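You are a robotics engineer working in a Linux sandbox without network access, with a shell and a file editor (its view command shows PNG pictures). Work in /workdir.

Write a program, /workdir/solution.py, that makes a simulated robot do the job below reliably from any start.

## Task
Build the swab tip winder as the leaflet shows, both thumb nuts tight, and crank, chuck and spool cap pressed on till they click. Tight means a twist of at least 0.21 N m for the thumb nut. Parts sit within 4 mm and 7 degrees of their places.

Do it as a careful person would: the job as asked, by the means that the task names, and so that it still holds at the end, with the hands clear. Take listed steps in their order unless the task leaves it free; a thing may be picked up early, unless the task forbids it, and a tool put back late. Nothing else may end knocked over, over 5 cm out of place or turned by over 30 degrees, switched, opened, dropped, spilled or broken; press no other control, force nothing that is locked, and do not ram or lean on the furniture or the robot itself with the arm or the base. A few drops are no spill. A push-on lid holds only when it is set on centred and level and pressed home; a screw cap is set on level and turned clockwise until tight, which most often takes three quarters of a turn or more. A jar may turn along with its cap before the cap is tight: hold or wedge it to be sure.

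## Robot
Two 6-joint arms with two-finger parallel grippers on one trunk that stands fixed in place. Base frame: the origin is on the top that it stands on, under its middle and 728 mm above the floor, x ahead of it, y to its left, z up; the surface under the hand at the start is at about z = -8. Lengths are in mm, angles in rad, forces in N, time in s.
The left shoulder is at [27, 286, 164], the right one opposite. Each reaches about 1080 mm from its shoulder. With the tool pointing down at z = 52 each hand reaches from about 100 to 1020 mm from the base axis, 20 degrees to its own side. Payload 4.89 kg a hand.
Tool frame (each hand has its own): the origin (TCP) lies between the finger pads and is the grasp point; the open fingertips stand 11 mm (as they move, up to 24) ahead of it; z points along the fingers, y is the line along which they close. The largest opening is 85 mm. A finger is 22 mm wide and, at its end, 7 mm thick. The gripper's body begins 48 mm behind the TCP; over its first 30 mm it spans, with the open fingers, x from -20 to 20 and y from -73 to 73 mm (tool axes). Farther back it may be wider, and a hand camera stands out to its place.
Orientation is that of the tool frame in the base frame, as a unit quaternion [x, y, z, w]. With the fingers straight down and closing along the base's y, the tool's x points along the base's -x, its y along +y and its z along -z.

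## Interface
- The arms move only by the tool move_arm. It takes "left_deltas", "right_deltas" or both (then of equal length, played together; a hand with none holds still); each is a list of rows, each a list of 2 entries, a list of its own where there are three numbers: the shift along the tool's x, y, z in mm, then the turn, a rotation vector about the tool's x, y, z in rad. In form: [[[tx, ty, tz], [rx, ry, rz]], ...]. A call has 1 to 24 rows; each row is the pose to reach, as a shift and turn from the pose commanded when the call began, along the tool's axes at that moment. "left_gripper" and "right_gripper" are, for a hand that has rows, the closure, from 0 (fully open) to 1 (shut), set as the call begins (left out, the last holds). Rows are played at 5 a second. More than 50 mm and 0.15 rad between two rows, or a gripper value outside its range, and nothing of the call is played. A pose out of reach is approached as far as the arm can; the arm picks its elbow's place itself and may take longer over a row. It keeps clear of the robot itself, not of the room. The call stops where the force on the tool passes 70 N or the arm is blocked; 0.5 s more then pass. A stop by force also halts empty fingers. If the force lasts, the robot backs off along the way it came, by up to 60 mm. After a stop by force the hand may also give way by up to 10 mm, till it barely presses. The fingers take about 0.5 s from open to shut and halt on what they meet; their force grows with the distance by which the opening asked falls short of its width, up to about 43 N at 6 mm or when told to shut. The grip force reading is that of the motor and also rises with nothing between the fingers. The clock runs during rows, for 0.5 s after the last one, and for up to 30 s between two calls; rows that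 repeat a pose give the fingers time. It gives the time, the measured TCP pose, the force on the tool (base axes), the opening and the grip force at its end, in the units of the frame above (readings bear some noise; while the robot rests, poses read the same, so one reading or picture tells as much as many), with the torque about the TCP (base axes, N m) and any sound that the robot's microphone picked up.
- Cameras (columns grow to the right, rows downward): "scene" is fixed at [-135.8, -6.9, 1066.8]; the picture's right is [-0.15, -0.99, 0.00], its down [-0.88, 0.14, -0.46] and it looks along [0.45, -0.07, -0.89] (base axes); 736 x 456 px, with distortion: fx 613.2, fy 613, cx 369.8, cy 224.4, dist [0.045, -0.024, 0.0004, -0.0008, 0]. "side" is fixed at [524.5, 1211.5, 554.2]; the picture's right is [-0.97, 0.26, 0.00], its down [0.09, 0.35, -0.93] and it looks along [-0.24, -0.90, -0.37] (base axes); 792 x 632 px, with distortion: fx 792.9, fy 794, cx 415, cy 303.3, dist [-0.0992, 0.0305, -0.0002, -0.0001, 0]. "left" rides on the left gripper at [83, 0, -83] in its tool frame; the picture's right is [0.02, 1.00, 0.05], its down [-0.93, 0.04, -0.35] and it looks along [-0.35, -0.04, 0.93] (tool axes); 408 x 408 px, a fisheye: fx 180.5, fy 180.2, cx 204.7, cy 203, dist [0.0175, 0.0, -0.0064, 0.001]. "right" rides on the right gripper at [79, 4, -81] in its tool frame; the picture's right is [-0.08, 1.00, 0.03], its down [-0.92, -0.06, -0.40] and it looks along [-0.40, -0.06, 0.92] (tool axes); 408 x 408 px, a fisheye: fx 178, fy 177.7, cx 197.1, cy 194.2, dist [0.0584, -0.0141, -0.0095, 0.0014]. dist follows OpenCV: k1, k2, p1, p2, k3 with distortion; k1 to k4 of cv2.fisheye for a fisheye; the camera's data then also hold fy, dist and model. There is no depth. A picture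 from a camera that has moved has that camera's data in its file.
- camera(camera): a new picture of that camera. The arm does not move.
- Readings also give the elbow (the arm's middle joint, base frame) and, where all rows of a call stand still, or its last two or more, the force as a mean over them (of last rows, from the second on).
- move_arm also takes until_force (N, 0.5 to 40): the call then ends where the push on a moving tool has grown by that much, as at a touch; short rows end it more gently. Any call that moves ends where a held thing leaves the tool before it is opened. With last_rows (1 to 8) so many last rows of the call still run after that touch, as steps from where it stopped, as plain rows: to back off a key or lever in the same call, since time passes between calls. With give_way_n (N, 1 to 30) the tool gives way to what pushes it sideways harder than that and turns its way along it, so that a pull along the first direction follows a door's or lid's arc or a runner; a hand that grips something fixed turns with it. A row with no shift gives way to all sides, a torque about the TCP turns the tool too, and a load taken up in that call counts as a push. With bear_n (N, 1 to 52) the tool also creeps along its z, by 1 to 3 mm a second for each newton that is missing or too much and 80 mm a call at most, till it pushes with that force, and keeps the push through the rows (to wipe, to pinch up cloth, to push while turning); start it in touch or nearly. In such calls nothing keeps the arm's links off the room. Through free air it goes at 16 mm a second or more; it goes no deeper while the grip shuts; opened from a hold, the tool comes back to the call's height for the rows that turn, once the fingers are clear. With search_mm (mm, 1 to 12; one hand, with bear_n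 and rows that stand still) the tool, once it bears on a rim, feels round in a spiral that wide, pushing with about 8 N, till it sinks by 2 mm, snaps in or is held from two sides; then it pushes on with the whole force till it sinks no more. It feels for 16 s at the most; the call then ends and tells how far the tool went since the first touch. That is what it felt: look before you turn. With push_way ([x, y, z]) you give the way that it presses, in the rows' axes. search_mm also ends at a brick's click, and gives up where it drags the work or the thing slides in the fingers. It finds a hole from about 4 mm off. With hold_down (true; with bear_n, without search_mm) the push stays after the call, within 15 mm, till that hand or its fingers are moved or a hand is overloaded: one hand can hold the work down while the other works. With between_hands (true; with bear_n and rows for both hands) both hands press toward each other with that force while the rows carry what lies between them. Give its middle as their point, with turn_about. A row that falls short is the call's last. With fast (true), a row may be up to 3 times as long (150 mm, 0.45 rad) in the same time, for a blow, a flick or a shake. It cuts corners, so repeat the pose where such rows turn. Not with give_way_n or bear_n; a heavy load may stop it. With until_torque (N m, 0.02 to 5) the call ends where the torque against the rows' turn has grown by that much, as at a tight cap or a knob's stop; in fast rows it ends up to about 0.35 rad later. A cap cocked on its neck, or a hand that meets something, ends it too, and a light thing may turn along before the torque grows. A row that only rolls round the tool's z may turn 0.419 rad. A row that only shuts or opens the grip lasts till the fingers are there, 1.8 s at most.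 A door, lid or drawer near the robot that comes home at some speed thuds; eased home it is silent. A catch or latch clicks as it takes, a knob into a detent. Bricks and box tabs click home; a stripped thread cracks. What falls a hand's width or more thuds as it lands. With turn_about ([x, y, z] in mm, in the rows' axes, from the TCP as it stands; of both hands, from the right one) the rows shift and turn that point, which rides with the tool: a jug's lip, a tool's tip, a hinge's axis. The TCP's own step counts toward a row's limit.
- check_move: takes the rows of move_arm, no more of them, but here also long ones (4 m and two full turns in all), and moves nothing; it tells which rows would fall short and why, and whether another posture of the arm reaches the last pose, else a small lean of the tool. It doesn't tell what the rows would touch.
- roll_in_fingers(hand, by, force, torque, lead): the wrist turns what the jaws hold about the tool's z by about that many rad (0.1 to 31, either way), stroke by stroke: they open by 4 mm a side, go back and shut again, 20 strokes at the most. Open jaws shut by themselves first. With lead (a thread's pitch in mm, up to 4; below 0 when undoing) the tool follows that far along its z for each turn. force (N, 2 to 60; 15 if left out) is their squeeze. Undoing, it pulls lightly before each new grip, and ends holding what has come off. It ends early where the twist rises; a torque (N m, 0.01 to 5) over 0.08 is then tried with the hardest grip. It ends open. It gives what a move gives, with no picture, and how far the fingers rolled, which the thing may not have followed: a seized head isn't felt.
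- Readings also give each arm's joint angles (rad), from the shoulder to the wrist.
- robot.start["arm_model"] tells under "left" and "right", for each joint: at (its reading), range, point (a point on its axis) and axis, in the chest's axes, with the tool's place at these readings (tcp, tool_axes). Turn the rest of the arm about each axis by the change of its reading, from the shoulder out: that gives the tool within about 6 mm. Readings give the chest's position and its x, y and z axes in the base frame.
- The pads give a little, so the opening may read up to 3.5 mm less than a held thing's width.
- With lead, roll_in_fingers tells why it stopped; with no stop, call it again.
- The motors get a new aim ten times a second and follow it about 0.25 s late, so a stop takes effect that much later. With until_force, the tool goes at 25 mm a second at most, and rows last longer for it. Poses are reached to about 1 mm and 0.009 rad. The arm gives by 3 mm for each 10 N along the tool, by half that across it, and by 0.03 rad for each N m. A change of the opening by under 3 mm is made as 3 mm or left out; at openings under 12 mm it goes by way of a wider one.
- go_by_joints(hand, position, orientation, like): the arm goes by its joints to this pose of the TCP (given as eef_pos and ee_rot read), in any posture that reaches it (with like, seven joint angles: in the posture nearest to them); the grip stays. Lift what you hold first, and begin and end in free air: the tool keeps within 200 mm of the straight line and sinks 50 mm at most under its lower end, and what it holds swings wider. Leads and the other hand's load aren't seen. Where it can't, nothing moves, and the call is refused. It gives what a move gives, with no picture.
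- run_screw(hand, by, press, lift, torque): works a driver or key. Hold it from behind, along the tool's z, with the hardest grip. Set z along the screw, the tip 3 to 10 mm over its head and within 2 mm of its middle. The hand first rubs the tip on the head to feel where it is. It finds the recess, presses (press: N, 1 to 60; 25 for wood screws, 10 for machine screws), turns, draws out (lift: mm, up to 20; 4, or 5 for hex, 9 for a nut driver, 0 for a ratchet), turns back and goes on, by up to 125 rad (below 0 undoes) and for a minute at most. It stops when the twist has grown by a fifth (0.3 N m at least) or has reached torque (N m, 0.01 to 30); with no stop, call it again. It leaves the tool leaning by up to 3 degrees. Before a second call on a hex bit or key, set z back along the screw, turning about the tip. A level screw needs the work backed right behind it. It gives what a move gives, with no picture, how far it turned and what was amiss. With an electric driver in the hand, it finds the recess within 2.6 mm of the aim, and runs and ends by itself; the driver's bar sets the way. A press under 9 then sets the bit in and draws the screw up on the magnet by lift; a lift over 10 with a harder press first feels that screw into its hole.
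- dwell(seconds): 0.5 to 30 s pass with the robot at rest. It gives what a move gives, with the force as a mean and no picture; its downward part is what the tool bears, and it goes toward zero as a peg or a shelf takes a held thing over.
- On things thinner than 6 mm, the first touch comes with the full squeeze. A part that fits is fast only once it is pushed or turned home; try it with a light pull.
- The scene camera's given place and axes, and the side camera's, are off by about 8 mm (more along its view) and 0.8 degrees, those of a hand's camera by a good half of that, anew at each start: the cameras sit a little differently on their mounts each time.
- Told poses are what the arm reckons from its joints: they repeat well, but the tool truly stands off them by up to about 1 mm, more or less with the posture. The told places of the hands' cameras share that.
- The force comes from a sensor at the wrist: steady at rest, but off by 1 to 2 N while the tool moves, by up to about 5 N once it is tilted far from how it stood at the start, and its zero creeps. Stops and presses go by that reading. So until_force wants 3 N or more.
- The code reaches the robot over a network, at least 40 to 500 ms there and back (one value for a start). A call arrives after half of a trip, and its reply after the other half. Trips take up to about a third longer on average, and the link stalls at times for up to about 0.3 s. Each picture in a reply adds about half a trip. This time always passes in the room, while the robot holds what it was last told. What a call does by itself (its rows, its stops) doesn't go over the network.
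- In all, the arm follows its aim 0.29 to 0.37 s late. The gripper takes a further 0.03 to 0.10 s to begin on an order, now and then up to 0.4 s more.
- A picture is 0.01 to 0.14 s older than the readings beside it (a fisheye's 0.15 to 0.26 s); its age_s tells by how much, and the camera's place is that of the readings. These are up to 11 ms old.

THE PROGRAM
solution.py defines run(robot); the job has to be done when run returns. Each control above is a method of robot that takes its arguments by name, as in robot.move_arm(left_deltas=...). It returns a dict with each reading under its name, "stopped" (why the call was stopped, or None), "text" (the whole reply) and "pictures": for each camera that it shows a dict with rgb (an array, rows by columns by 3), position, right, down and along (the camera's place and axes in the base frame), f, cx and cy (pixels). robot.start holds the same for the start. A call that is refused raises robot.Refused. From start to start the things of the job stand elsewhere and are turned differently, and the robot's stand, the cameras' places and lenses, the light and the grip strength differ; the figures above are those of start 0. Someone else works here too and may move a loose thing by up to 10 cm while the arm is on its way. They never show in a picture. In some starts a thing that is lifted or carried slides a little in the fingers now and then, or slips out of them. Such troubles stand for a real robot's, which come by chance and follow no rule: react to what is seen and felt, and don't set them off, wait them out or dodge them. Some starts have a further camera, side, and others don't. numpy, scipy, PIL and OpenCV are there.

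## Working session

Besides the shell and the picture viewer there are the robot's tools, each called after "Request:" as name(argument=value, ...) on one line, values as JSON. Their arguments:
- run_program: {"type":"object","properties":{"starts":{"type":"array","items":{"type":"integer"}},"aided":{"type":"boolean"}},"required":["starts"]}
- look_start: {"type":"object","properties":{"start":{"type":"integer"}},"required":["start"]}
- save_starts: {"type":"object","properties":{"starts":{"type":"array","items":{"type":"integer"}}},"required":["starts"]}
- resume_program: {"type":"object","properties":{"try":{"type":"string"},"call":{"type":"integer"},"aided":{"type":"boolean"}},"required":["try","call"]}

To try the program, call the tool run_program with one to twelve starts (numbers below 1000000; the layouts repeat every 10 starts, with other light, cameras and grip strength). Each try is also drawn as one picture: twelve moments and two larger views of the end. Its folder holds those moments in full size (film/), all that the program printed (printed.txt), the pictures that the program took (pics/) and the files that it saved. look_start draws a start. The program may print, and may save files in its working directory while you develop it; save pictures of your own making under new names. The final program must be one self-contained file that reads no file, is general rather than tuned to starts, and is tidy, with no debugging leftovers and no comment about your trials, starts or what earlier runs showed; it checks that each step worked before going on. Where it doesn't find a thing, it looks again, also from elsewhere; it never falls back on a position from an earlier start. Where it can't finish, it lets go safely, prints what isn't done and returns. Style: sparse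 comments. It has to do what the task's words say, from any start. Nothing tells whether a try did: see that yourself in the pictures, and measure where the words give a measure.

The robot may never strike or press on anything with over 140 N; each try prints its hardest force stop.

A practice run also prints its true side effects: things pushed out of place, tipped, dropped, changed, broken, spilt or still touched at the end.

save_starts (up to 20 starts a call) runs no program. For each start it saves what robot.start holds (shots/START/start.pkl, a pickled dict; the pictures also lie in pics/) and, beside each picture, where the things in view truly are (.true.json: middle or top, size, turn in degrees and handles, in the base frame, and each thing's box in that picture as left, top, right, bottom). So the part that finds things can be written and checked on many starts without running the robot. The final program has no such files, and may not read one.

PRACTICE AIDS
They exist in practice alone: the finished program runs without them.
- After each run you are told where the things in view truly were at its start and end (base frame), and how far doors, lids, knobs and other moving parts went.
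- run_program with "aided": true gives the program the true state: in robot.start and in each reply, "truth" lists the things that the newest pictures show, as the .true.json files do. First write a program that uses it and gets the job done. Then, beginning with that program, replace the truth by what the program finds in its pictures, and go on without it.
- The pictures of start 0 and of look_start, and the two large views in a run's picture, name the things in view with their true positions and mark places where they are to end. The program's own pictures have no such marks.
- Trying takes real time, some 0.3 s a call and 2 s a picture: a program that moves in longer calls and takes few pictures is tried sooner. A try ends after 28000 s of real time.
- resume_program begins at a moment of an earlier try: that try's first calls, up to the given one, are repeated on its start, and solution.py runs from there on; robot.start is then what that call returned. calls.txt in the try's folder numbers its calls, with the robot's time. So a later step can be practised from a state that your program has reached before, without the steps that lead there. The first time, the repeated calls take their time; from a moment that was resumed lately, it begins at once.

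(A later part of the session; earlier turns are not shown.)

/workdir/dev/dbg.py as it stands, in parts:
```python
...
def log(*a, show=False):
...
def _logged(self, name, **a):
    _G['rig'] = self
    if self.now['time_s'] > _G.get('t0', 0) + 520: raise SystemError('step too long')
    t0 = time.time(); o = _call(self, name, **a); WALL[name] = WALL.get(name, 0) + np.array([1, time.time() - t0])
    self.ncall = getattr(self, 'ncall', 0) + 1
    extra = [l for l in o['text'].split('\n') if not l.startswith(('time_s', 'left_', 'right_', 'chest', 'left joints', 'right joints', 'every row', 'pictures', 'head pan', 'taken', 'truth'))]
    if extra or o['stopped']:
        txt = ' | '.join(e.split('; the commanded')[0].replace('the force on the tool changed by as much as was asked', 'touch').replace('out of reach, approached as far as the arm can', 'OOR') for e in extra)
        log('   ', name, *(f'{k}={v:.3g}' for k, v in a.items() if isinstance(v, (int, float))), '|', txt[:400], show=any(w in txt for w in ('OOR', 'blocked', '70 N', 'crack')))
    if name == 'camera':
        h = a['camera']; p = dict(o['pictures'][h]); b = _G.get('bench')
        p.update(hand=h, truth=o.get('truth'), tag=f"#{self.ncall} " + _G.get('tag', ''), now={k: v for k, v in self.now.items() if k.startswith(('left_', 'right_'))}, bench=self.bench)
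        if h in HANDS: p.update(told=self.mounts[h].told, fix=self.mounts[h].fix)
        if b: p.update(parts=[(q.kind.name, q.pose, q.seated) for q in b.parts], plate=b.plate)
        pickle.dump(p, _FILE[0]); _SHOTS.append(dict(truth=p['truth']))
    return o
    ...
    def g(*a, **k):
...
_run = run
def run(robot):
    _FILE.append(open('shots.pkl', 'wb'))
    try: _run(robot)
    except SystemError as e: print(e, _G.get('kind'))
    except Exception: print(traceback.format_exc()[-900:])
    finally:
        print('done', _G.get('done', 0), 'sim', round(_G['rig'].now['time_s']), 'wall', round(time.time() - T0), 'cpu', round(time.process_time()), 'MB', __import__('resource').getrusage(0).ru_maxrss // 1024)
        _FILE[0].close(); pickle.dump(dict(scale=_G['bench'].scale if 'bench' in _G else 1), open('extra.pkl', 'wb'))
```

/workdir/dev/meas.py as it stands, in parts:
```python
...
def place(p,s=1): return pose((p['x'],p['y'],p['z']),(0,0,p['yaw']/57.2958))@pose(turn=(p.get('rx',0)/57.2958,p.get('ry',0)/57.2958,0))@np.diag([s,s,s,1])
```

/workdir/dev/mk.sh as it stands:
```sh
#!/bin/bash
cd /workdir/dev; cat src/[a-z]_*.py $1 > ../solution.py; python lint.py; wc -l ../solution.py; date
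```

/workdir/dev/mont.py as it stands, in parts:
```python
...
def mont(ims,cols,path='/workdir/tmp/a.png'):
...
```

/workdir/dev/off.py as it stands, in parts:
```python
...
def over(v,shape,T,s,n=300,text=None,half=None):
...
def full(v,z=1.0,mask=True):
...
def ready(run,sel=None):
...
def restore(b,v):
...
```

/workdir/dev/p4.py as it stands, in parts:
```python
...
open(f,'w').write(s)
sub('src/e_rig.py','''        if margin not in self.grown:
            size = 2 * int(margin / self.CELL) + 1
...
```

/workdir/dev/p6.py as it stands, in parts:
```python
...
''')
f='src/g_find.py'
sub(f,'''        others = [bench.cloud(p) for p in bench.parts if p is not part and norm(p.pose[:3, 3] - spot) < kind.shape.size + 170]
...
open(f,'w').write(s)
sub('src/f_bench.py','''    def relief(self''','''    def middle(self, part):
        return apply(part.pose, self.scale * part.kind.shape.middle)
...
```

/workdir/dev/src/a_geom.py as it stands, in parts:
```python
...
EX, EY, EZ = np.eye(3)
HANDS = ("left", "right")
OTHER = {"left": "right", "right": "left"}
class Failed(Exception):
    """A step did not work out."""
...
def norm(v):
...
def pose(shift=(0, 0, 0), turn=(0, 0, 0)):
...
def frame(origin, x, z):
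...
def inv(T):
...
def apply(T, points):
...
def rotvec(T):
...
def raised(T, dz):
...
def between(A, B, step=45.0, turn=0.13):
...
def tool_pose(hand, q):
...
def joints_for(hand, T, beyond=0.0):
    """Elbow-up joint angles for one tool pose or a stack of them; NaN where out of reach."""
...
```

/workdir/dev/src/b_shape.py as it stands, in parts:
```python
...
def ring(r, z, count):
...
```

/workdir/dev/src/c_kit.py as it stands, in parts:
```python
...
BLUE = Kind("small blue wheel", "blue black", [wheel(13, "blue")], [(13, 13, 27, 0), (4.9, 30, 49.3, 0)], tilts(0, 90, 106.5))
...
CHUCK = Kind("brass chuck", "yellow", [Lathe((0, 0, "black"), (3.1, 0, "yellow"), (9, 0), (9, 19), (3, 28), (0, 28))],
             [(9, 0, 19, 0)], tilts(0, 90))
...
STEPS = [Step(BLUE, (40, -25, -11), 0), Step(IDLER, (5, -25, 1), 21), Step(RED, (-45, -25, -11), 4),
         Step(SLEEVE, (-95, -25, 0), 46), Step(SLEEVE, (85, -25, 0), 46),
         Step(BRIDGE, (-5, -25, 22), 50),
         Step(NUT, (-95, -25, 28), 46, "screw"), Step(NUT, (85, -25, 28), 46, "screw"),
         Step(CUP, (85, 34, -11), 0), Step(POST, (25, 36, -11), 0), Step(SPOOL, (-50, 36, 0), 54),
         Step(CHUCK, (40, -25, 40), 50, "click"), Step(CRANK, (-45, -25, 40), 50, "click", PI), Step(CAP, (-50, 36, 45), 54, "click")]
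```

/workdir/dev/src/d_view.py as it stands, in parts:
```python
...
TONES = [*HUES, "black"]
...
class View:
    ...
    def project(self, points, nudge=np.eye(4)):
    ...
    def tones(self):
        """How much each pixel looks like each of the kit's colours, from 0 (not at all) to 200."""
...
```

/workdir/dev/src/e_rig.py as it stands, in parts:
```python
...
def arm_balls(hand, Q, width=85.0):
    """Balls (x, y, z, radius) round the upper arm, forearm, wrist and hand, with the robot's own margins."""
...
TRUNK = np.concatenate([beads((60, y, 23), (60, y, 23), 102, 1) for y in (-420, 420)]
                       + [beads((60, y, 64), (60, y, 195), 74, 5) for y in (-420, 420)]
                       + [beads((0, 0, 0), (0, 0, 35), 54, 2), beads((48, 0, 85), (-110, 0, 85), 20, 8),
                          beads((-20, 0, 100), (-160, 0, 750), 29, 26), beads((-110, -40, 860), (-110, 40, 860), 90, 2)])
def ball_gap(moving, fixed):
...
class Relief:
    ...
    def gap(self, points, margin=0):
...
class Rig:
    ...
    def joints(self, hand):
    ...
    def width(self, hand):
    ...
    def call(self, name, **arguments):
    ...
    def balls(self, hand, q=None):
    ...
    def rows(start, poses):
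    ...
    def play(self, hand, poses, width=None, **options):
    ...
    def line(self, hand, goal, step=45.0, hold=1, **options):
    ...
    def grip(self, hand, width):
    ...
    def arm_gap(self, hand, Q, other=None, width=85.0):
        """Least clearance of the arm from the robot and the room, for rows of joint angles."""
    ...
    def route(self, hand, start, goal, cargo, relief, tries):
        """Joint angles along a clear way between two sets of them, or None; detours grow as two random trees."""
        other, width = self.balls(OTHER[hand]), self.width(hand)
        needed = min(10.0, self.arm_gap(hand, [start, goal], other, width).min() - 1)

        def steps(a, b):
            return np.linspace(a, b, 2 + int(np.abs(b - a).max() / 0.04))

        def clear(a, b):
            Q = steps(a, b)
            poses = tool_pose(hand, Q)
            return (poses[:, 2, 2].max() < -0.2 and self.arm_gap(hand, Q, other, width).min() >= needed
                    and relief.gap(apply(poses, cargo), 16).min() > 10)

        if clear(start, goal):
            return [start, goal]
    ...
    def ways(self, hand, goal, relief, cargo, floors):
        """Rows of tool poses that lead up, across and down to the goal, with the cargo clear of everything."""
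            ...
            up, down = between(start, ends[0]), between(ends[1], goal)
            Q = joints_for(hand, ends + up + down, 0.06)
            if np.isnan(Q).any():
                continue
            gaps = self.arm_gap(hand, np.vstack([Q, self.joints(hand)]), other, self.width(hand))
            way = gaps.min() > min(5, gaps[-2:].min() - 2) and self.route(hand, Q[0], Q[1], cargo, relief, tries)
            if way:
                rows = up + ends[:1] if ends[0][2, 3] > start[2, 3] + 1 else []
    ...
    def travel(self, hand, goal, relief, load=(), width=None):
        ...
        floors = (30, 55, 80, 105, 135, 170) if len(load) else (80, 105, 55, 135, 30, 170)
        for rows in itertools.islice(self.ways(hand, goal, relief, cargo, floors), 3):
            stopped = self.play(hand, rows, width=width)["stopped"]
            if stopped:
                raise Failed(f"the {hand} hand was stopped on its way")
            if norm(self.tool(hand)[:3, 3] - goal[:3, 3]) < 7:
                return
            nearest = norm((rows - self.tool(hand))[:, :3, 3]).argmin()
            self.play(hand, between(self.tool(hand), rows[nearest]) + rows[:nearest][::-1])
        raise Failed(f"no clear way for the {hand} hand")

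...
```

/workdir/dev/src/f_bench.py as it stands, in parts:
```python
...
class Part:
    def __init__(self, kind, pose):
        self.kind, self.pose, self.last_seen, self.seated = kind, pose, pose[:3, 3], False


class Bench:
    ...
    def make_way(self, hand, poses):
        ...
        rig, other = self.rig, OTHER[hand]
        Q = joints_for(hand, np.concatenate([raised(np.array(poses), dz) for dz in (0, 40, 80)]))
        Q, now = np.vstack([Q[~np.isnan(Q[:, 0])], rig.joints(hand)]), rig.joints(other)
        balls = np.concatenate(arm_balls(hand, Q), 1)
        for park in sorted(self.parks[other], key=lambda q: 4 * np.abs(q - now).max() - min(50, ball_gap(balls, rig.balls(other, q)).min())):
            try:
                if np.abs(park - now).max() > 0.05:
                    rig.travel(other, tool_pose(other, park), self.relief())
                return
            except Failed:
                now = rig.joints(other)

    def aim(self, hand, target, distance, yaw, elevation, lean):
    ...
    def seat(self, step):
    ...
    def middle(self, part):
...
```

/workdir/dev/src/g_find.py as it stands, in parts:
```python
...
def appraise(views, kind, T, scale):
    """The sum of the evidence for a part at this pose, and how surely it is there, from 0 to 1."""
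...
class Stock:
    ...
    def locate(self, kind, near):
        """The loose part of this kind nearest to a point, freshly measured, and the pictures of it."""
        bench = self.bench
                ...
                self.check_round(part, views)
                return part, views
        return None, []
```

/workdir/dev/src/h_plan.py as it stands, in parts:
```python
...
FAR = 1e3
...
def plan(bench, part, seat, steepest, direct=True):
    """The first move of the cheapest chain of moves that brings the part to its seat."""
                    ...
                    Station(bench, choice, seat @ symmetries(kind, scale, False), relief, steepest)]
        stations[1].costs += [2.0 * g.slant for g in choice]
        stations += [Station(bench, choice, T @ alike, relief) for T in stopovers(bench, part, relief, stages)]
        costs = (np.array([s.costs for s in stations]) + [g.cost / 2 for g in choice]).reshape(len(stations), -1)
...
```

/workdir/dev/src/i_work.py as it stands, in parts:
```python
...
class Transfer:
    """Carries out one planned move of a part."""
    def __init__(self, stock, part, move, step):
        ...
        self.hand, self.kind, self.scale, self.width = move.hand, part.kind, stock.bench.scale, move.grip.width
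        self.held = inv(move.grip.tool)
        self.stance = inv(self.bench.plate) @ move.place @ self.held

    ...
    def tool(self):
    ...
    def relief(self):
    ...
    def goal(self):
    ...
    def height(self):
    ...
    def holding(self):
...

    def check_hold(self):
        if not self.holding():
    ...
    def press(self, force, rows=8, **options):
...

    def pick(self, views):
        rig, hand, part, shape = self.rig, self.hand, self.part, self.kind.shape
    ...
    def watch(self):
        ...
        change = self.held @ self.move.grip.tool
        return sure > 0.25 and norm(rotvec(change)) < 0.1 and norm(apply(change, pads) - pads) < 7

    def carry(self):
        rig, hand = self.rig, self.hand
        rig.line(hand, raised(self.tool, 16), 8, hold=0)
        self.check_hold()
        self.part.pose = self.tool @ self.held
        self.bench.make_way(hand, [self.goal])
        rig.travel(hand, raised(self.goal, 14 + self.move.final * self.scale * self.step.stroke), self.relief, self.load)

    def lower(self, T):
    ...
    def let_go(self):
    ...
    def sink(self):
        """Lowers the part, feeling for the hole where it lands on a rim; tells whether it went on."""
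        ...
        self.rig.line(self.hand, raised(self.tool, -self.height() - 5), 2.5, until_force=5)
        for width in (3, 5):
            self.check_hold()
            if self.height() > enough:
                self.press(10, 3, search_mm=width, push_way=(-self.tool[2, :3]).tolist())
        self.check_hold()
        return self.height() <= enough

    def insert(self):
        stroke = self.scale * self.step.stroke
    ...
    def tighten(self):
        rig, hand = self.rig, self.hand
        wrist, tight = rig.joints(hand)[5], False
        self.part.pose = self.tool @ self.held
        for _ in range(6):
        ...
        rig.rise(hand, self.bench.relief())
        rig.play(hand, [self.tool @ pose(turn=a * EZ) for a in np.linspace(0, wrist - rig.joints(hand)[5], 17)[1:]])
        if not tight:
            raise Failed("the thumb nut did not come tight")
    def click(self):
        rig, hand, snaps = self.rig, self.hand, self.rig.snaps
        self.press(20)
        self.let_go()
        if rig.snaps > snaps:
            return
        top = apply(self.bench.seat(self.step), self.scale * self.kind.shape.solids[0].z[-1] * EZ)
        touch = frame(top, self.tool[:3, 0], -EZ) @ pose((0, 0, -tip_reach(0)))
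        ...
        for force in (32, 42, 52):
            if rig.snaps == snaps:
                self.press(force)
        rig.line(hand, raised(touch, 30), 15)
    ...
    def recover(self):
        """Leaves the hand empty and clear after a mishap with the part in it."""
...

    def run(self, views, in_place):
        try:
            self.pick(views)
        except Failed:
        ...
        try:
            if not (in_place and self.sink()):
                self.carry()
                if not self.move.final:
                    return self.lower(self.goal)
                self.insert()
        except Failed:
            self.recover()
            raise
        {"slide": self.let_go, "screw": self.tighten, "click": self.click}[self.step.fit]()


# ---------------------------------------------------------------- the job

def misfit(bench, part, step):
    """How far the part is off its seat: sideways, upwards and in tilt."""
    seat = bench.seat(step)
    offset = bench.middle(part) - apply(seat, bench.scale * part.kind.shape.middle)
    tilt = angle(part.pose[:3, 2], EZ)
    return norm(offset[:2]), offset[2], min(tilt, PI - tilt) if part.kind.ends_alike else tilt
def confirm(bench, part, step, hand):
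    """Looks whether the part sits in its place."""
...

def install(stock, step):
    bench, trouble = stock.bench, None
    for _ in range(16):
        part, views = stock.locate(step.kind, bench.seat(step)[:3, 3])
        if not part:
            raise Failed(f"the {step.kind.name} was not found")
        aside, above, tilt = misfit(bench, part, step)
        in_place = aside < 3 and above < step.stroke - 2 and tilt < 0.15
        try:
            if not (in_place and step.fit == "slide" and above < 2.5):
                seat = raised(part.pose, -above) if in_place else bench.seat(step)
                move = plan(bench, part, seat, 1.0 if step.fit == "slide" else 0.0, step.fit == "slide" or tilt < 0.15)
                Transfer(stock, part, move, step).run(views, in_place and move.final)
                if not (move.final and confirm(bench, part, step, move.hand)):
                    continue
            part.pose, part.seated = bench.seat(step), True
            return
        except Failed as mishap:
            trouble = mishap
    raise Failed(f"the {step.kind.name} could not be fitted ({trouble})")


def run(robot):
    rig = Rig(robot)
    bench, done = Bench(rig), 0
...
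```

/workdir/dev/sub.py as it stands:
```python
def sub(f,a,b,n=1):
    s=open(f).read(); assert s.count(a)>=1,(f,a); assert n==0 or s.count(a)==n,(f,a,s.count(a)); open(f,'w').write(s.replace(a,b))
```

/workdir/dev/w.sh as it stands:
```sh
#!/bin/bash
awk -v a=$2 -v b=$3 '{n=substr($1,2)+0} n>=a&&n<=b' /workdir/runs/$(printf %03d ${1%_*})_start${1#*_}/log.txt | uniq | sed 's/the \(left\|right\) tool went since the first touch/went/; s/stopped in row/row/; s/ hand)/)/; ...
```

```bash
cd /workdir/dev; export OMP_NUM_THREADS=1 OPENBLAS_NUM_THREADS=1; cat > t20.py <<'E'
from off import *
b,V=ready((15,9),lambda k,s:k<17 or 138<=k<=142)
rig=b.rig
v=[v for v in V if v.k==138][0]; restore(b,v)
p=[p for p in b.parts if p.kind is CHUCK][0]
m=plan(b,p,b.seat(STEPS[11]),0.0,False)
print(m.hand,np.degrees(m.grip.slant),m.place)
for T in (m.place,m.place@pose((0,0,-22)),raised(m.place@pose((0,0,-22)),50),raised(m.place@pose((0,0,-22)),100)):
    q=joints_for('left',T); print(q)
    for pk in b.parks['right'][:3]:
        B=rig.balls('right',pk)
        print('   ',pk,[ball_gap(g,B)[0].round() for g in arm_balls('left',q,34)])
E
python t20.py; ls /workdir/runs/015_start9/pics | sed -n 1,12p; ls /workdir/runs/015_start9/pics | wc -l; sed -n 452,482p /workdir/runs/015_start9/calls.txt | tr '\n' ';'
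```

```text
left 48.00000000000001 [[   0.19    0.96    0.21  382.2 ]
 [   0.64   -0.28    0.71 -140.5 ]
 [   0.74    0.     -0.67   31.4 ]
 [   0.      0.      0.      1.  ]]
[ 1.04  0.92  1.1   1.36  2.14 -0.61]
    [ 0.1  -0.2   1.5   1.3   1.57  0.  ] [np.float64(217.0), np.float64(123.0), np.float64(124.0), np.float64(154.0)]
    [-0.15 -0.45  1.7   1.25  1.57  0.  ] [np.float64(208.0), np.float64(142.0), np.float64(105.0), np.float64(130.0)]
    [ 0.1  -0.3   0.95  0.65  1.57  0.  ] [np.float64(227.0), np.float64(249.0), np.float64(138.0), np.float64(154.0)]
[ 1.06  0.93  1.02  1.3   2.13 -0.6 ]
    [ 0.1  -0.2   1.5   1.3   1.57  0.  ] [np.float64(212.0), np.float64(108.0), np.float64(107.0), np.float64(151.0)]
    [-0.15 -0.45  1.7   1.25  1.57  0.  ] [np.float64(202.0), np.float64(120.0), np.float64(102.0), np.float64(130.0)]
    [ 0.1  -0.3   0.95  0.65  1.57  0.  ] [np.float64(221.0), np.float64(246.0), np.float64(139.0), np.float64(151.0)]
[ 1.06  0.89  0.98  1.2   2.13 -0.6 ]
    [ 0.1  -0.2   1.5   1.3   1.57  0.  ] [np.float64(221.0), np.float64(66.0), np.float64(58.0), np.float64(155.0)]
    [-0.15 -0.45  1.7   1.25  1.57  0.  ] [np.float64(211.0), np.float64(79.0), np.float64(57.0), np.float64(103.0)]
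    [ 0.1  -0.3   0.95  0.65  1.57  0.  ] [np.float64(231.0), np.float64(260.0), np.float64(162.0), np.float64(166.0)]
[ 1.06  0.85  0.91  1.1   2.13 -0.6 ]
    [ 0.1  -0.2   1.5   1.3   1.57  0.  ] [np.float64(228.0), np.float64(19.0), np.float64(9.0), np.float64(118.0)]
    [-0.15 -0.45  1.7   1.25  1.57  0.  ] [np.float64(213.0), np.float64(47.0), np.float64(18.0), np.float64(56.0)]
    [ 0.1  -0.3   0.95  0.65  1.57  0.  ] [np.float64(239.0), np.float64(228.0), np.float64(185.0), np.float64(185.0)]
000_left.json
000_left.png
000_right.json
000_right.png
000_scene.json
000_scene.png
000_side.json
000_side.png
008_left.json
008_left.png
013_left.json
013_left.png
362
452 1520.9 s move_arm;453 1521.3 s camera;454 1523.0 s move_arm;455 1524.9 s move_arm;456 1530.5 s move_arm;457 1533.2 s move_arm;458 1535.9 s move_arm;459 1537.7 s move_arm;460 1539.2 s move_arm;461 1540.4 s move_arm;462 1543.1 s move_arm;463 1545.4 s move_arm;464 1547.3 s move_arm;465 1549.1 s move_arm;466 1550.8 s move_arm;467 1552.1 s move_arm;468 1553.6 s move_arm;469 1555.0 s move_arm;470 1556.5 s move_arm;471 1557.7 s move_arm;472 1559.2 s move_arm;473 1560.6 s move_arm;474 1561.9 s move_arm;475 1563.2 s move_arm;476 1564.5 s move_arm;477 1565.8 s move_arm;478 1571.4 s move_arm;479 1574.7 s move_arm;480 1575.2 s camera;481 1578.7 s move_arm;482 1579.2 s camera;
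```

```bash
cd /workdir; grep -l check_move dev/*.py runs/*/solution.py | head; for f in $(grep -l check_move runs/*/solution.py | head -4); do d=$(dirname $f); echo $d; grep -n -A3 check_move $f | head -12; head -c 700 $d/printed.txt; ls $d; done
```

```text
dev/e3.py
dev/e4.py
runs/005_start0/solution.py
runs/006_start8/solution.py
runs/005_start0
36:        o=robot.check_move(**{h+'_deltas':[[d.tolist(),w.tolist()]]})
37-        print(h,p,{k:v for k,v in o.items() if k not in('truth',)},round(time.time()-t,2))
38-    b.go('right',[350,-200,250],down(0))
39-    b.go('left',[350,100,380],down(-1.57,1.0),hold=2); b.shot('left')
right [229, -240, 30] {'stopped': None, 'text': 'every row is in reach', 'every row is in reach': '', 'pictures': {}} 0.11
right [200, -240, 30] {'stopped': None, 'text': "right hand would fall short: row 1 (row 1: the arm would meet the robot's body; short by 17.0 mm and 0.052 rad; no clear posture reaches the last pose from here; it does with the tool turned by [-0.262, 0.0, 0.0] rad about the base axes)", 'right hand would fall short': "row 1 (row 1: the arm would meet the robot's body; short by 17.0 mm and 0.052 rad; no clear posture reaches the last pose from here; it does with the tool turned by [-0.262, 0.0, 0.0] rad about the base axes)", 'pictures': {}} 0.11
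right [209, -339, 30] {'calls.txt
film
film.png
pics
printed.txt
shots.pkl
solution.py
runs/006_start8
194:        o=robot.check_move(**{h+'_deltas':rows(h,[G])})
195-        D.append(dict(h=h,T0=T(h),G=G,qo=Q(OTHER[h]),text=o['text'],tag=tag))
196-    for h in HANDS: print(Q(h),joints_for(h,T(h)),tool_pose(h,Q(h))[:3,3],T(h)[:3,3])
197-    goq('left',np.array([-.6,-.3,1.85,1.55,1.57,0]))
[0.419 0.271 1.239 1.51  1.573 0.419] [0.41762894 0.2704698  1.23970095 1.51017075 1.57079633 0.41962893] [558.40685645  51.91734182 355.30713435] [558.5  52.2 355.3]
[-0.363 -0.461  2.03   1.569  1.571 -0.363] [-0.36293337 -0.46010033  2.02988487  1.56978454  1.57079633 -0.36293337] [ 390.76306675 -402.34636401  303.33760787] [ 391.1 -402.4  303.2]
left [-0.6  -0.3   1.85  1.55  1.57  0.  ] [-0.595 -0.298  1.847  1.546  1.573  0.003]
right [ 0.66790822 -0.03588347  2.19248858  2.15660511  1.57079633  0.66790822] [ 0.67  -0.037  2.192  2.155  1.573  0.67 ]
right [ 0.66790822 -0.03588347  2.19248858  2.15660511  1.57079633 -0.93209178] [ 0.667 -0.035  2.192  2.155  1.569 -0.935]
right [ 0.667calls.txt
film
film.png
pics
printed.txt
probe.pkl
shots.pkl
solution.py
```

```bash
cd /workdir/dev; cat > p1.py <<'E'
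from sub import sub
f='src/e_rig.py'
sub(f,'''        other, width = self.balls(OTHER[hand]), self.width(hand)
        needed = min(10.0, self.arm_gap(hand, [start, goal], other, width).min() - 1)

        def steps(a, b):
            return np.linspace(a, b, 2 + int(np.abs(b - a).max() / 0.04))

        def clear(a, b):
            Q = steps(a, b)
            poses = tool_pose(hand, Q)
            return (poses[:, 2, 2].max() < -0.2 and self.arm_gap(hand, Q, other, width).min() >= needed
                    and relief.gap(apply(poses, cargo), 16).min() > 10)
''','''        other, width = self.balls(OTHER[hand]) + (0, 0, 0, 12), self.width(hand)
        spare = self.arm_gap(hand, [start, goal], other, width) - 1

        def clear(a, b):
            Q = np.linspace(a, b, 2 + int(np.abs(b - a).max() / 0.04))
            poses = tool_pose(hand, Q)
            needed = np.minimum(np.clip(spare.min(), 3, 10), (spare + 25 * cdist(Q, [start, goal])).min(1))
            return (poses[:, 2, 2].max() < -0.2 and np.all(self.arm_gap(hand, Q, other, width) >= needed)
                    and relief.gap(apply(poses, cargo), 16).min() > 10)
''')
sub(f,'''            Q = joints_for(hand, ends + up + down, 0.06)
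            if np.isnan(Q).any():
                continue
            gaps = self.arm_gap(hand, np.vstack([Q, self.joints(hand)]), other, self.width(hand))
            way = gaps.min() > min(5, gaps[-2:].min() - 2) and self.route(hand, Q[0], Q[1], cargo, relief, tries)
''','''            Q = joints_for(hand, [start, *up, ends[1], *down], 0.09)
            if np.isnan(Q).any():
                continue
            rising, sinking = np.split(self.arm_gap(hand, Q, other, self.width(hand)), [1 + len(up)])
            free = rising.min() > min(0, rising[0]) - 2 - tries / 60 and sinking.min() > 0
            way = free and self.route(hand, Q[len(up)], Q[1 + len(up)], cargo, relief, tries)
''')
sub(f,'''        for rows in itertools.islice(self.ways(hand, goal, relief, cargo, floors), 3):
            stopped = self.play(hand, rows, width=width)["stopped"]
            if stopped:
                raise Failed(f"the {hand} hand was stopped on its way")
            if norm(self.tool(hand)[:3, 3] - goal[:3, 3]) < 7:
                return
            nearest = norm((rows - self.tool(hand))[:, :3, 3]).argmin()
            self.play(hand, between(self.tool(hand), rows[nearest]) + rows[:nearest][::-1])
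''','''        for rows in self.ways(hand, goal, relief, cargo, floors):
            start = self.tool(hand)
            sketch = self.rows(start, rows[::-1 - len(rows) // 24][::-1])
            if "fall short" in self.call("check_move", **{hand + "_deltas": sketch})["text"]:
                continue
            if self.play(hand, rows, width=width)["stopped"]:
                raise Failed(f"the {hand} hand was stopped on its way")
            if norm(self.tool(hand)[:3, 3] - goal[:3, 3]) < 7:
                return
            back = rows[:norm((rows - self.tool(hand))[:, :3, 3]).argmin()][::-1] + [start]
            self.play(hand, between(self.tool(hand), back[0]) + back)
''')
f='src/f_bench.py'
sub(f,'''for dz in (0, 40, 80)]))''','''for dz in (0, 40, 80, 120)]))''')
sub(f,'''min(50, ball_gap(balls, rig.balls(other, q)).min())):
            try:
                if np.abs(park - now).max() > 0.05:
                    rig.travel(other, tool_pose(other, park), self.relief())
                return
            except Failed:
                now = rig.joints(other)
''','''min(60, ball_gap(balls, rig.balls(other, q)).min())):
            with contextlib.suppress(Failed):
                if np.abs(park - rig.joints(other)).max() > 0.05:
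                    rig.travel(other, tool_pose(other, park), self.relief())
                return
''')
sub(f,'''        self.kind, self.pose, self.last_seen, self.seated = kind, pose, pose[:3, 3], False
''','''        self.kind, self.pose, self.last_seen = kind, pose, pose[:3, 3]
        self.seated = self.fast = False
''')
f='src/h_plan.py'
sub(f,'''        stations[1].costs += [2.0 * g.slant for g in choice]
''','''        stations[1].costs += [2.0 * g.slant + FAR * (g.tool[0, 3] > 30) for g in choice]
''')
f='src/i_work.py'
sub(f,'''        self.held = inv(move.grip.tool)
''','''        self.held, self.snaps = inv(move.grip.tool), self.rig.snaps
''')
sub(f,'''    def check_hold(self):''','''    def clicked(self):
        return self.step.fit == "click" and self.rig.snaps > self.snaps

    def check_hold(self):''')
sub(f,'sure > 0.25 and norm(rotvec(change))','sure > 0.2 and norm(rotvec(change))')
sub(f,'''    def carry(self):
''','''    def stuck(self):
        """Tries with a light pull whether a part that is near its seat has already caught there."""
        start = self.tool
        if self.step.fit == "slide" or misfit(self.bench, self.part, self.step)[0] > 12:
            return False
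        resists = self.rig.line(self.hand, raised(start, 8), 0.7, hold=0, until_force=4)["stopped"]
        self.check_hold()
        if resists:
            self.rig.line(self.hand, start, 4)
        return bool(resists)

    def carry(self):
''')
sub(f,'''        for width in (3, 5):
            self.check_hold()
            if self.height() > enough:
                self.press(10, 3, search_mm=width, push_way=(-self.tool[2, :3]).tolist())
        self.check_hold()
        return self.height() <= enough
''','''        for width in (3, 5):
            if self.height() > enough and self.holding() and not self.clicked():
                self.press(10, 3, search_mm=width, push_way=(-self.tool[2, :3]).tolist())
        if self.clicked():
            return True
        self.check_hold()
        return self.height() <= enough
''')
sub(f,'''        wrist, tight = rig.joints(hand)[5], False
''','')
sub(f,'''        rig.play(hand, [self.tool @ pose(turn=a * EZ) for a in np.linspace(0, wrist - rig.joints(hand)[5], 17)[1:]])
''','')
sub(f,'''        rig, hand, snaps = self.rig, self.hand, self.rig.snaps
        self.press(20)
        self.let_go()
        if rig.snaps > snaps:
            return
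''','''        rig, hand = self.rig, self.hand
        if not self.clicked():
            self.press(20)
        self.let_go()
        if self.clicked():
            return
''')
sub(f,'''            if rig.snaps == snaps:
                self.press(force)''','''            if not self.clicked():
                self.press(force)''')
sub(f,'''        if rig.snaps == snaps:
            raise''','''        if not self.clicked():
            raise''')
sub(f,'''            if not (in_place and self.sink()):
                self.carry()
                if not self.move.final:
                    return self.lower(self.goal)
                self.insert()
        except Failed:
            self.recover()
            raise
        {"slide": self.let_go, "screw": self.tighten, "click": self.click}[self.step.fit]()
''','''            if not (in_place and self.sink()):
                if self.part.fast or self.stuck():
                    self.part.fast = True
                    return self.tighten() if in_place and self.step.fit == "screw" else self.let_go()
                self.carry()
                if not self.move.final:
                    return self.lower(self.goal)
                self.insert()
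        except Failed:
            self.recover()
            raise
        {"slide": self.let_go, "screw": self.tighten, "click": self.click}[self.step.fit]()
''')
E
python p1.py
```

```text
(no output)
```

```bash
cd /workdir/dev; cat > p2.py <<'E'
from sub import sub
sub('src/f_bench.py','self.seated = self.fast = False','self.seated = self.caught = False')
f='src/i_work.py'
sub(f,'''        return self.step.fit == "click" and self.rig.snaps > self.snaps''','''        return self.step.fit == "click" and (self.rig.snaps > self.snaps or self.part.caught)''')
sub(f,'''        start = self.tool
        if self.step.fit == "slide" or misfit(self.bench, self.part, self.step)[0] > 12:
            return False
        resists = self.rig.line(self.hand, raised(start, 8), 0.7, hold=0, until_force=4)["stopped"]
        self.check_hold()
        if resists:
            self.rig.line(self.hand, start, 4)
        return bool(resists)
''','''        start, part = self.tool, self.part
        if self.step.fit != "slide" and not part.caught and misfit(self.bench, part, self.step)[0] < 12:
            if self.rig.line(self.hand, raised(start, 8), 0.7, hold=0, until_force=4)["stopped"] and self.holding():
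                self.rig.line(self.hand, start, 4)
                part.caught = True
        return part.caught
''')
sub(f,'''    def run(self, views, in_place):
        try:
            self.pick(views)''','''    def run(self, in_place):
        try:
            self.pick()''')
sub(f,'def pick(self, views):','def pick(self):')
sub(f,'''            if not (in_place and self.sink()):
                if self.part.fast or self.stuck():
                    self.part.fast = True
                    return self.tighten() if in_place and self.step.fit == "screw" else self.let_go()
''','''            if not (in_place and self.sink() or self.stuck()):
''')
sub(f,'''[self.step.fit]()''','''[self.step.fit if self.move.final else "slide"]()''')
sub(f,'''    seat = bench.seat(step)
    offset = bench.middle(part) - apply(seat, bench.scale * part.kind.shape.middle)
''','''    centre = bench.scale * part.kind.shape.middle * EZ
    offset = apply(part.pose, centre) - apply(bench.seat(step), centre)
''')
s=open(f).read()
a=s.index('def install('); b=s.index('def run(robot)')
s=s[:a]+'''def install(stock, step):
    bench, trouble, fitted = stock.bench, None, False
    for _ in range(16):
        part = stock.locate(step.kind, bench.seat(step)[:3, 3])
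        aside, above, tilt = misfit(bench, part, step)
        if part.caught:
            part.pose, aside, tilt = raised(bench.seat(step), above), 0, 0
        in_place = aside < 3 and above < step.stroke - 2 and tilt < 0.15
        if not (in_place and above < 2.5 and (fitted or step.fit == "slide")):
            try:
                seat = raised(part.pose, -above) if in_place else bench.seat(step)
                move = plan(bench, part, seat, 1.0 if step.fit == "slide" else 0.0, step.fit == "slide" or tilt < 0.15)
                Transfer(stock, part, move, step).run(in_place and move.final)
                fitted = move.final
            except Failed as mishap:
                trouble, fitted = mishap, False
            if not (fitted and (confirm(bench, part, step, move.hand) or step.fit == "click")):
                continue
        part.pose, part.seated = bench.seat(step), True
        return
    raise Failed(f"the {step.kind.name} could not be fitted ({trouble})")


'''+s[b:]
open(f,'w').write(s)
f='src/g_find.py'
sub(f,'''freshly measured, and the pictures of it."""''','''freshly measured."""''')
sub(f,'''                return part, views
        return None, []''','''                return part
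        raise Failed(f"the {kind.name} was not found")''')
f='dbg.py'
sub(f,'''show=any(w in txt for w in ('OOR', 'blocked', '70 N', 'crack')))''','''show=any(w in txt for w in ('OOR', 'blocked', '70 N', 'crack')))
        if 'short by' in txt: log('      Q', [np.round(self.joints(h), 3).tolist() for h in HANDS])''')
E
python p2.py; ./mk.sh dbg.py; ./w.sh 15_5 60 110
```

```text
1869 ../solution.py
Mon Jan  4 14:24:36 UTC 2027
#77 t=118 survey 14
#77 t=118 hunt spool at [ 427.3 -231.9 20.7] tilt 0 TRUE d=[-0.3 -0.1 0.3] tilt 0 [shot 30] 0.76
#77 t=118 hunt cup at [ 183.3 -334.8 6.9] tilt 0 TRUE d=[ 0.7 -0.2 0.1] tilt 0 [shot 30] 0.71
#77 t=118 hunt idler at [349.6 -40.6 8.2] tilt 0 TRUE d=[ 0.4 -0.4 0.8] tilt 0 [shot 30] 0.84
#77 t=118 hunt red at [174.1 102.5 32.4] tilt 0 TRUE d=[ 0.9 0.5 -0.4] tilt 0 [shot 30] 0.67
#77 t=118 hunt blue at [74.5 60.2 17.3] tilt 0 TRUE d=[ 0.5 -0.2 1.7] tilt 0 [shot 30] 0.60
#77 t=118 hunt crank at [ 196.8 -433.7 -0.4] tilt 90 TRUE d=[ 0.2 -0.3 -0.6] tilt 91 [shot 30] 0.67
#77 t=118 hunt cap at [ 413.9 -140.8 7.7] tilt 0 TRUE d=[ 0.1 -0.2 0.3] tilt 0 [shot 30] 0.66
#77 t=118 hunt nut at [ 283.8 -329.6 7.8] tilt 0 TRUE d=[ 0.2 -0.4 0.2] tilt 0 [shot 30] 0.85
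#77 t=118 hunt nut at [ 135. -232.1 -3.5] tilt 0 TRUE d=[1. 0.1 0.5] tilt 0 [shot 30] 0.79
#77 t=118 hunt chuck at [ 271.6 -281.6 9.4] tilt 90 TRUE d=[ 0.4 -0.4 0.6] tilt 90 [shot 30] 0.80
#77 t=118 hunt bar at [224.6 258.3 15.9] tilt 0 TRUE d=[ 0.4 0.7 -0.9] tilt 0 [shot 30] 0.58
#77 t=118 hunt post at [ 346.7 -359.4 39.7] tilt 0 TRUE d=[ 0.3 -0.6 -1.7] tilt 0 [shot 30] 0.56
#77 t=118 hunt sleeve at [241.2 343.3 -0.2] tilt 0 TRUE d=[0.8 0.7 0.2] tilt 0 [shot 30] 0.66
#77 t=118 hunt sleeve at [ 77.7 212.1 0.6] tilt 0 TRUE d=[ 0.3 -0.1 -0.6] tilt 0 [shot 30] 0.69
#77 t=118 == small blue wheel
#82 t=144 inspect 2 0.63 blue at [75.3 60.1 18.3] tilt 0 TRUE d=[-0.3 -0.1 0.7] tilt 0 [shot 32]
#82 t=144 plan right slant 0 w 9 final room [18.4 47. ]
#86 t=159 FAILED in pick : the small blue wheel has moved
#92 t=175 inspect 2 0.65 blue at [75.2 60.2 18.3] tilt 0 TRUE d=[-0.2 -0.2 0.7] tilt 0 [shot 35]
#92 t=175 plan right slant 0 w 9 final room [ 8.2 47. ]
#99 t=194 pick [63] held [-1.4 -0.1 -0. ] [-0. -0. -0.] w 0.3 blue at [73.3 59.7 18.7] tilt 0 TRUE d=[1.7 0.3 0.3] tilt 0 [shot 37]
#102 t=200 plate True [ 0.3 -0.1] 0.03 0.68
#102 t=200 watch False [22, 28, 20, 3, 19, 2, 15] held [ 0.5 -0. 1.6] [-0. -7.6 -0.1] w 0.3 blue at [ 230.5 -103.8 61.2] tilt 8 TRUE d=[ 0.5 -0.2 0.8] tilt 0 [shot 38]
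#102 t=200 set_aside
#105 t=207 until_force=3 | row 10 (right): touch
#105 t=207 let_go [101.4 217. -10.2] F [0.7 0.2 1. ]
```

```bash
cd /workdir/dev; export OMP_NUM_THREADS=1 OPENBLAS_NUM_THREADS=1; cat mont.py; cat > t21.py <<'E'
from off import *
b,V=ready((15,5),lambda k,s:k<17 or 31<=k<=38)
I=[]
for v in V[17:]:
    restore(b,v); p=[p for p in b.parts if p.kind is BLUE][0]
    T=p.pose
    if v.k==38:
        t=[t for t in v.truth if t['name']==BLUE.name][0]; T=pose(np.array(t['centre'])-b.scale*BLUE.shape.middle)
    if v.k in(32,33,36,38):
        I+= [over(v,BLUE.shape,T,b.scale,text=f'{v.k} {appraise([v],BLUE,T,b.scale)[1]:.2f}',half=55)]
        rgb=v.rgb; v.rgb=np.dstack([v.tones[...,TONES.index(c)] for c in ('yellow','black','blue')]); I+=[over(v,BLUE.shape,T,b.scale,half=55)]; v.rgb=rgb
mont(I[::2]+I[1::2],4)
E
python t21.py
```

```text
import pickle,cv2,numpy as np,sys
def mont(ims,cols,path='/workdir/tmp/a.png'):
    h=max(i.shape[0] for i in ims); w=max(i.shape[1] for i in ims)
    rows=(len(ims)+cols-1)//cols
    o=np.zeros((rows*h,cols*w,3),np.uint8)
    for k,i in enumerate(ims):
        if i.ndim==2: i=np.dstack([i]*3)
        o[k//cols*h:k//cols*h+i.shape[0],k%cols*w:k%cols*w+i.shape[1]]=i
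    cv2.imwrite(path,o[...,::-1])
if __name__=='__main__':
    S=pickle.load(open(sys.argv[1],'rb')); sel=eval(sys.argv[2]); z=float(sys.argv[3]); cols=int(sys.argv[4])
    ims=[]
    for k in sel:
        i=cv2.resize(S[k]['rgb'][::-1,::-1],None,fx=z,fy=z,interpolation=cv2.INTER_CUBIC if z>1 else cv2.INTER_AREA).copy()
        cv2.putText(i,f"{k} {S[k].get('tag','')}",(2,14),0,.5,(255,255,0)); ims.append(i)
    mont(ims,cols)
```

View /workdir/tmp/a.png

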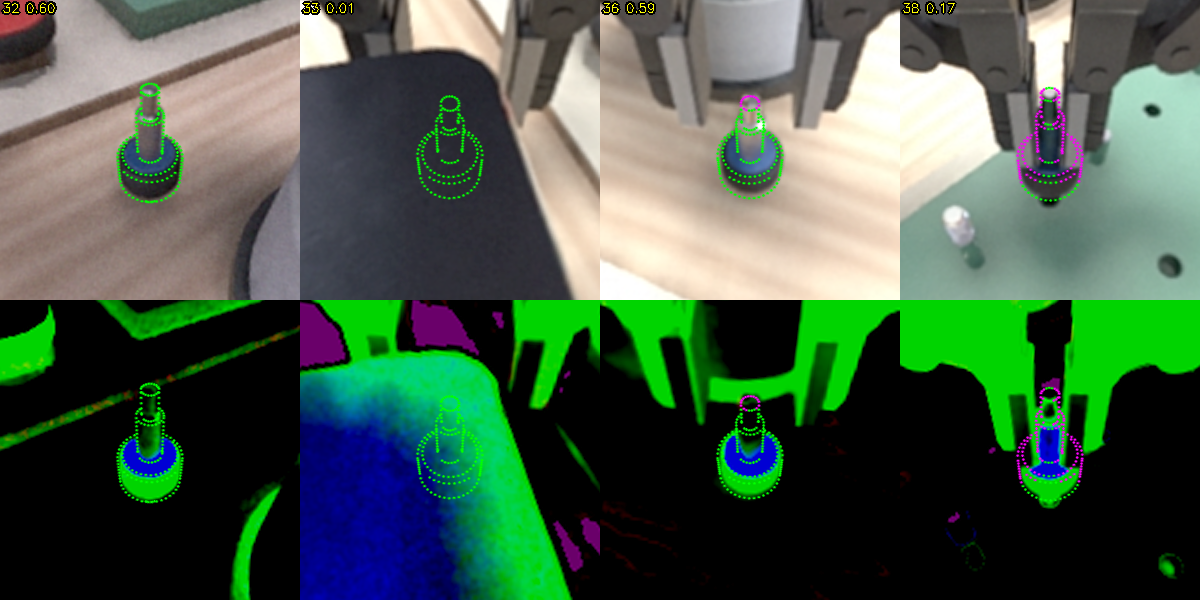

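```bash
cd /workdir/dev; export OMP_NUM_THREADS=1 OPENBLAS_NUM_THREADS=1; cat > t21.py <<'E'
from off import *
b,V=ready((15,5),lambda k,s:k<17 or 31<=k<=38)
I=[]
for v in V[17:]:
    if v.k in (31,33,35,36):
        print(v.k,v.eye,v.tool[:3,3]); 
        for c in TRUNK[12:40]:
            for x,y in v.project(apply(frame(c[:3],(0.3,.5,.8),c[:3]-v.eye),ring(c[3],0,40)[0])):
                if 0<=x<408 and 0<=y<408: v.rgb[int(y),int(x)]=(0,255,0)
        I.append(full(v,0.9,False))
mont(I,4)
E
python t21.py
```

```text
31 [124.87 126.68 114.02] [ 64.33  39.38 102.9 ]
33 [ 59.12 -14.71 149.35] [76.67 59.41 71.28]
35 [ -4.04  87.8  114.99] [ 97.55  56.97 103.18]
36 [138.39 104.09 149.44] [76.16 60.68 71.09]
```

View /workdir/tmp/a.png

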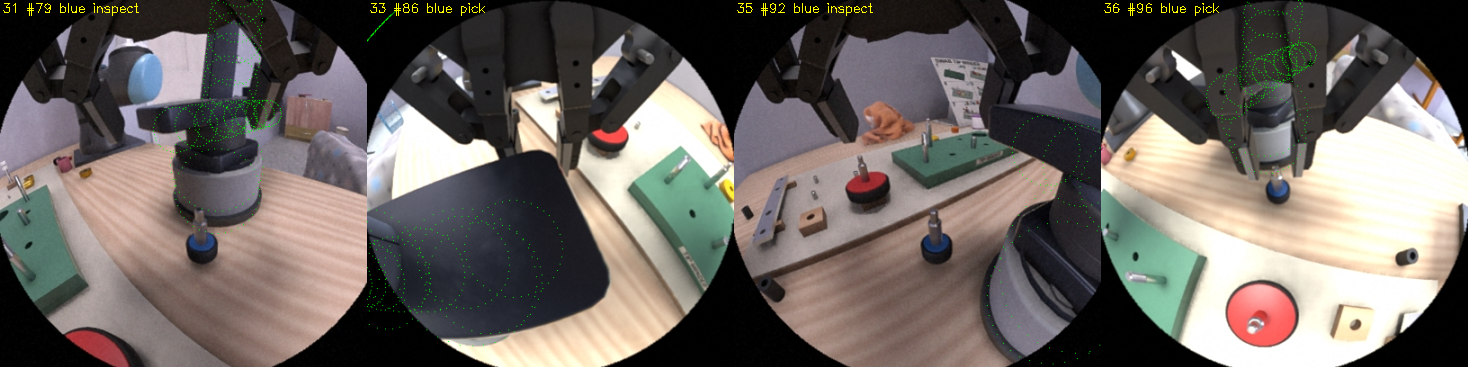

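```bash
cd /workdir/dev; export OMP_NUM_THREADS=1 OPENBLAS_NUM_THREADS=1; cat > t21.py <<'E'
from off import *
from scipy.optimize import least_squares
b,V=ready((15,5),lambda k,s:k<17 or 31<=k<=38)
W={v.k:v for v in V}
for a,c in (((209,238),(229,288)),((139,85),(254,291))):
    r=least_squares(lambda p:np.r_[W[33].project(p[None])[0]-a,W[31].project(p[None])[0]-c],[80,0,95]); print(r.x,r.fun)
for px in ((407-5/.9,407-208/.9),(407-80/.9,407-337/.9)):
    r=least_squares(lambda p:W[33].project(np.r_[p,101][None])[0]-px,[30,0]); print(r.x)
E
python t21.py; cat src/d_view.py | sed -n 1,110p
```

```text
[ 70.42  22.41 107.56] [-0.79 -0.15 -1.46  0.43]
[ 69.72 -23.34 110.55] [-0.07  0.   -0.27 -0.05]
[-23.8  32.4]
[ 20.19 -27.52]

# ---------------------------------------------------------------- pictures

def hand_blocks(width):
    """Corners of the convex blocks that make up the gripper, in the tool frame."""
    tip, y = tip_reach(width), width / 2
    outlines = [(11.0, [(y, tip), (y + 7.5, tip), (y + 14, tip - 38), (y, tip - 38)]),
                (14.0, [(y + 1, tip - 37), (y + 16, tip - 37), (y + 32, tip - 49), (y + 30, tip - 57), (y + 3, tip - 51)]),
                (20.0, [(y + 1, tip - 43), (y + 30, tip - 54), (min(74, y + 54), -74), (66, -95), (8, -85)])]
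    blocks = [[(sx * x, sy * a, b) for a, b in outline for sx in (-1, 1)] for x, outline in outlines for sy in (-1, 1)]
    palm = list(itertools.product((-20, 20), (-38, 38), [-60])) + list(itertools.product((-38, 38), (-42, 42), [-72, -140]))
    return [np.array(b, float) for b in blocks + [palm]]


def wire(corners, count):
    a, b = np.triu_indices(len(corners), 1)
    return np.linspace(corners[a], corners[b], count).reshape(-1, 3)


class Mount:
    """Where a hand camera is told to sit on the tool, and the measured correction to that."""

    def __init__(self, told):
        self.told, self.count, self.fix = told, 1, np.eye(4)

    def note(self, told):
        self.count += 1
        change = inv(self.told) @ told
        self.told = self.told @ pose(change[:3, 3] / self.count, rotvec(change) / self.count)


def camera_frame(picture):
    return frame(picture["position"], picture["right"], picture["along"])


# Middle and half range of each hue against the board, in the plane of log(red / green) and log(yellow / blue).
HUES = {"yellow": (1.39, 0.38), "orange": (0.93, 0.37), "red": (0.42, 0.42), "pink": (-0.05, 0.47), "purple": (-0.9, 0.42),
        "blue": (-1.95, 0.42)}
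TONES = [*HUES, "black"]


def chroma(image):
    r, g, b = np.moveaxis(2 * np.log(image + 1e-3), -1, 0)
    return r - g + 1j * ((r + g) / 2 - b)


def blur(image, sigma):
    return cv2.GaussianBlur(image.astype(np.float32), (0, 0), sigma)


class View:
    """One picture of a hand's fisheye camera."""

    def __init__(self, picture, hand, mount, width):
        self.hand, self.mount, self.rgb = hand, mount, np.ascontiguousarray(picture["rgb"], np.uint8)
        self.told = camera_frame(picture)
        self.tool = self.told @ inv(mount.told)
        self.focal = np.array([picture["f"], picture.get("fy", picture["f"])])
        self.centre = np.array([picture["cx"], picture["cy"]])
        self.dist = picture["dist"]
        self.image = 22 * np.sqrt(blur(self.rgb, 0.7) + 12)
        rows, columns = self.rgb.shape[:2]
        self.free = np.zeros((rows, columns), np.float32)
        cv2.circle(self.free, tuple(int(c) for c in self.centre), min(rows, columns) // 2 - 5, 1, -1)
        self.free[[0, 1, 2, -3, -2, -1]] = self.free[:, [0, 1, 2, -3, -2, -1]] = 0
        for block in hand_blocks(width):
            self.cover(apply(self.tool, wire(block, 5)))

    @property
    def frame(self):
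        return self.told @ self.mount.fix

    @property
    def eye(self):
        return self.frame[:3, 3]

    def project(self, points, nudge=np.eye(4)):
        P = apply(inv(self.frame @ nudge), points)
        r = np.hypot(P[..., 0], P[..., 1]) + 1e-9
        off = np.minimum(np.arctan2(r, P[..., 2]), 1.45)
        bent = off * np.polyval([*self.dist[3::-1], 1], off * off)
        return P[..., :2] * (bent / r)[..., None] * self.focal + self.centre

    def cover(self, points):
        """Marks the picture as hidden behind a convex body."""
        outline = cv2.convexHull(self.project(points).round().astype(np.int32))
        cv2.fillConvexPoly(self.free, outline, 0)
        cv2.polylines(self.free, [outline], True, 0, 5)

    @cached_property
    def tones(self):
        """How much each pixel looks like each of the kit's colours, from 0 (not at all) to 200."""
        tint, table = chroma(self.image) - self.mount.board, self.mount.table - self.mount.board
        vivid = (np.abs(tint - table * np.clip((tint / table).real, -0.1 / abs(table), 1.1)) - 0.17) / 0.08
        layers = [np.minimum(vivid, (half - np.abs(np.angle(tint) - hue)) / 0.1) for hue, half in HUES.values()]
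        light = self.image.max(2) ** 2
        around = (blur(light * self.free, 28) + 1) / (blur(self.free, 28) + 1e-4)
        glare = (self.rgb[..., 0] > 245) & (light > 1.4 * around)
        layers = [np.where(glare, np.maximum(layer, -0.2), layer) for layer in layers]
        layers.append(np.minimum((np.log(around / light) - 0.6) / 0.25, 1 - vivid))
        return (100 * np.clip(np.dstack(layers) + 1, 0, 2)).astype(np.uint8)

    def without(self, points):
        """The same picture with these points of other things blanked out."""
        twin, marks = copy.copy(self), np.ones_like(self.free)
        columns, rows = np.clip(self.project(points).round().astype(int), 0, np.subtract(marks.shape[::-1], 1)).T
        marks[rows, columns] = 0
        twin.tones, twin.free = self.tones, self.free * cv2.erode(marks, np.ones((5, 5)))
        return twin
```

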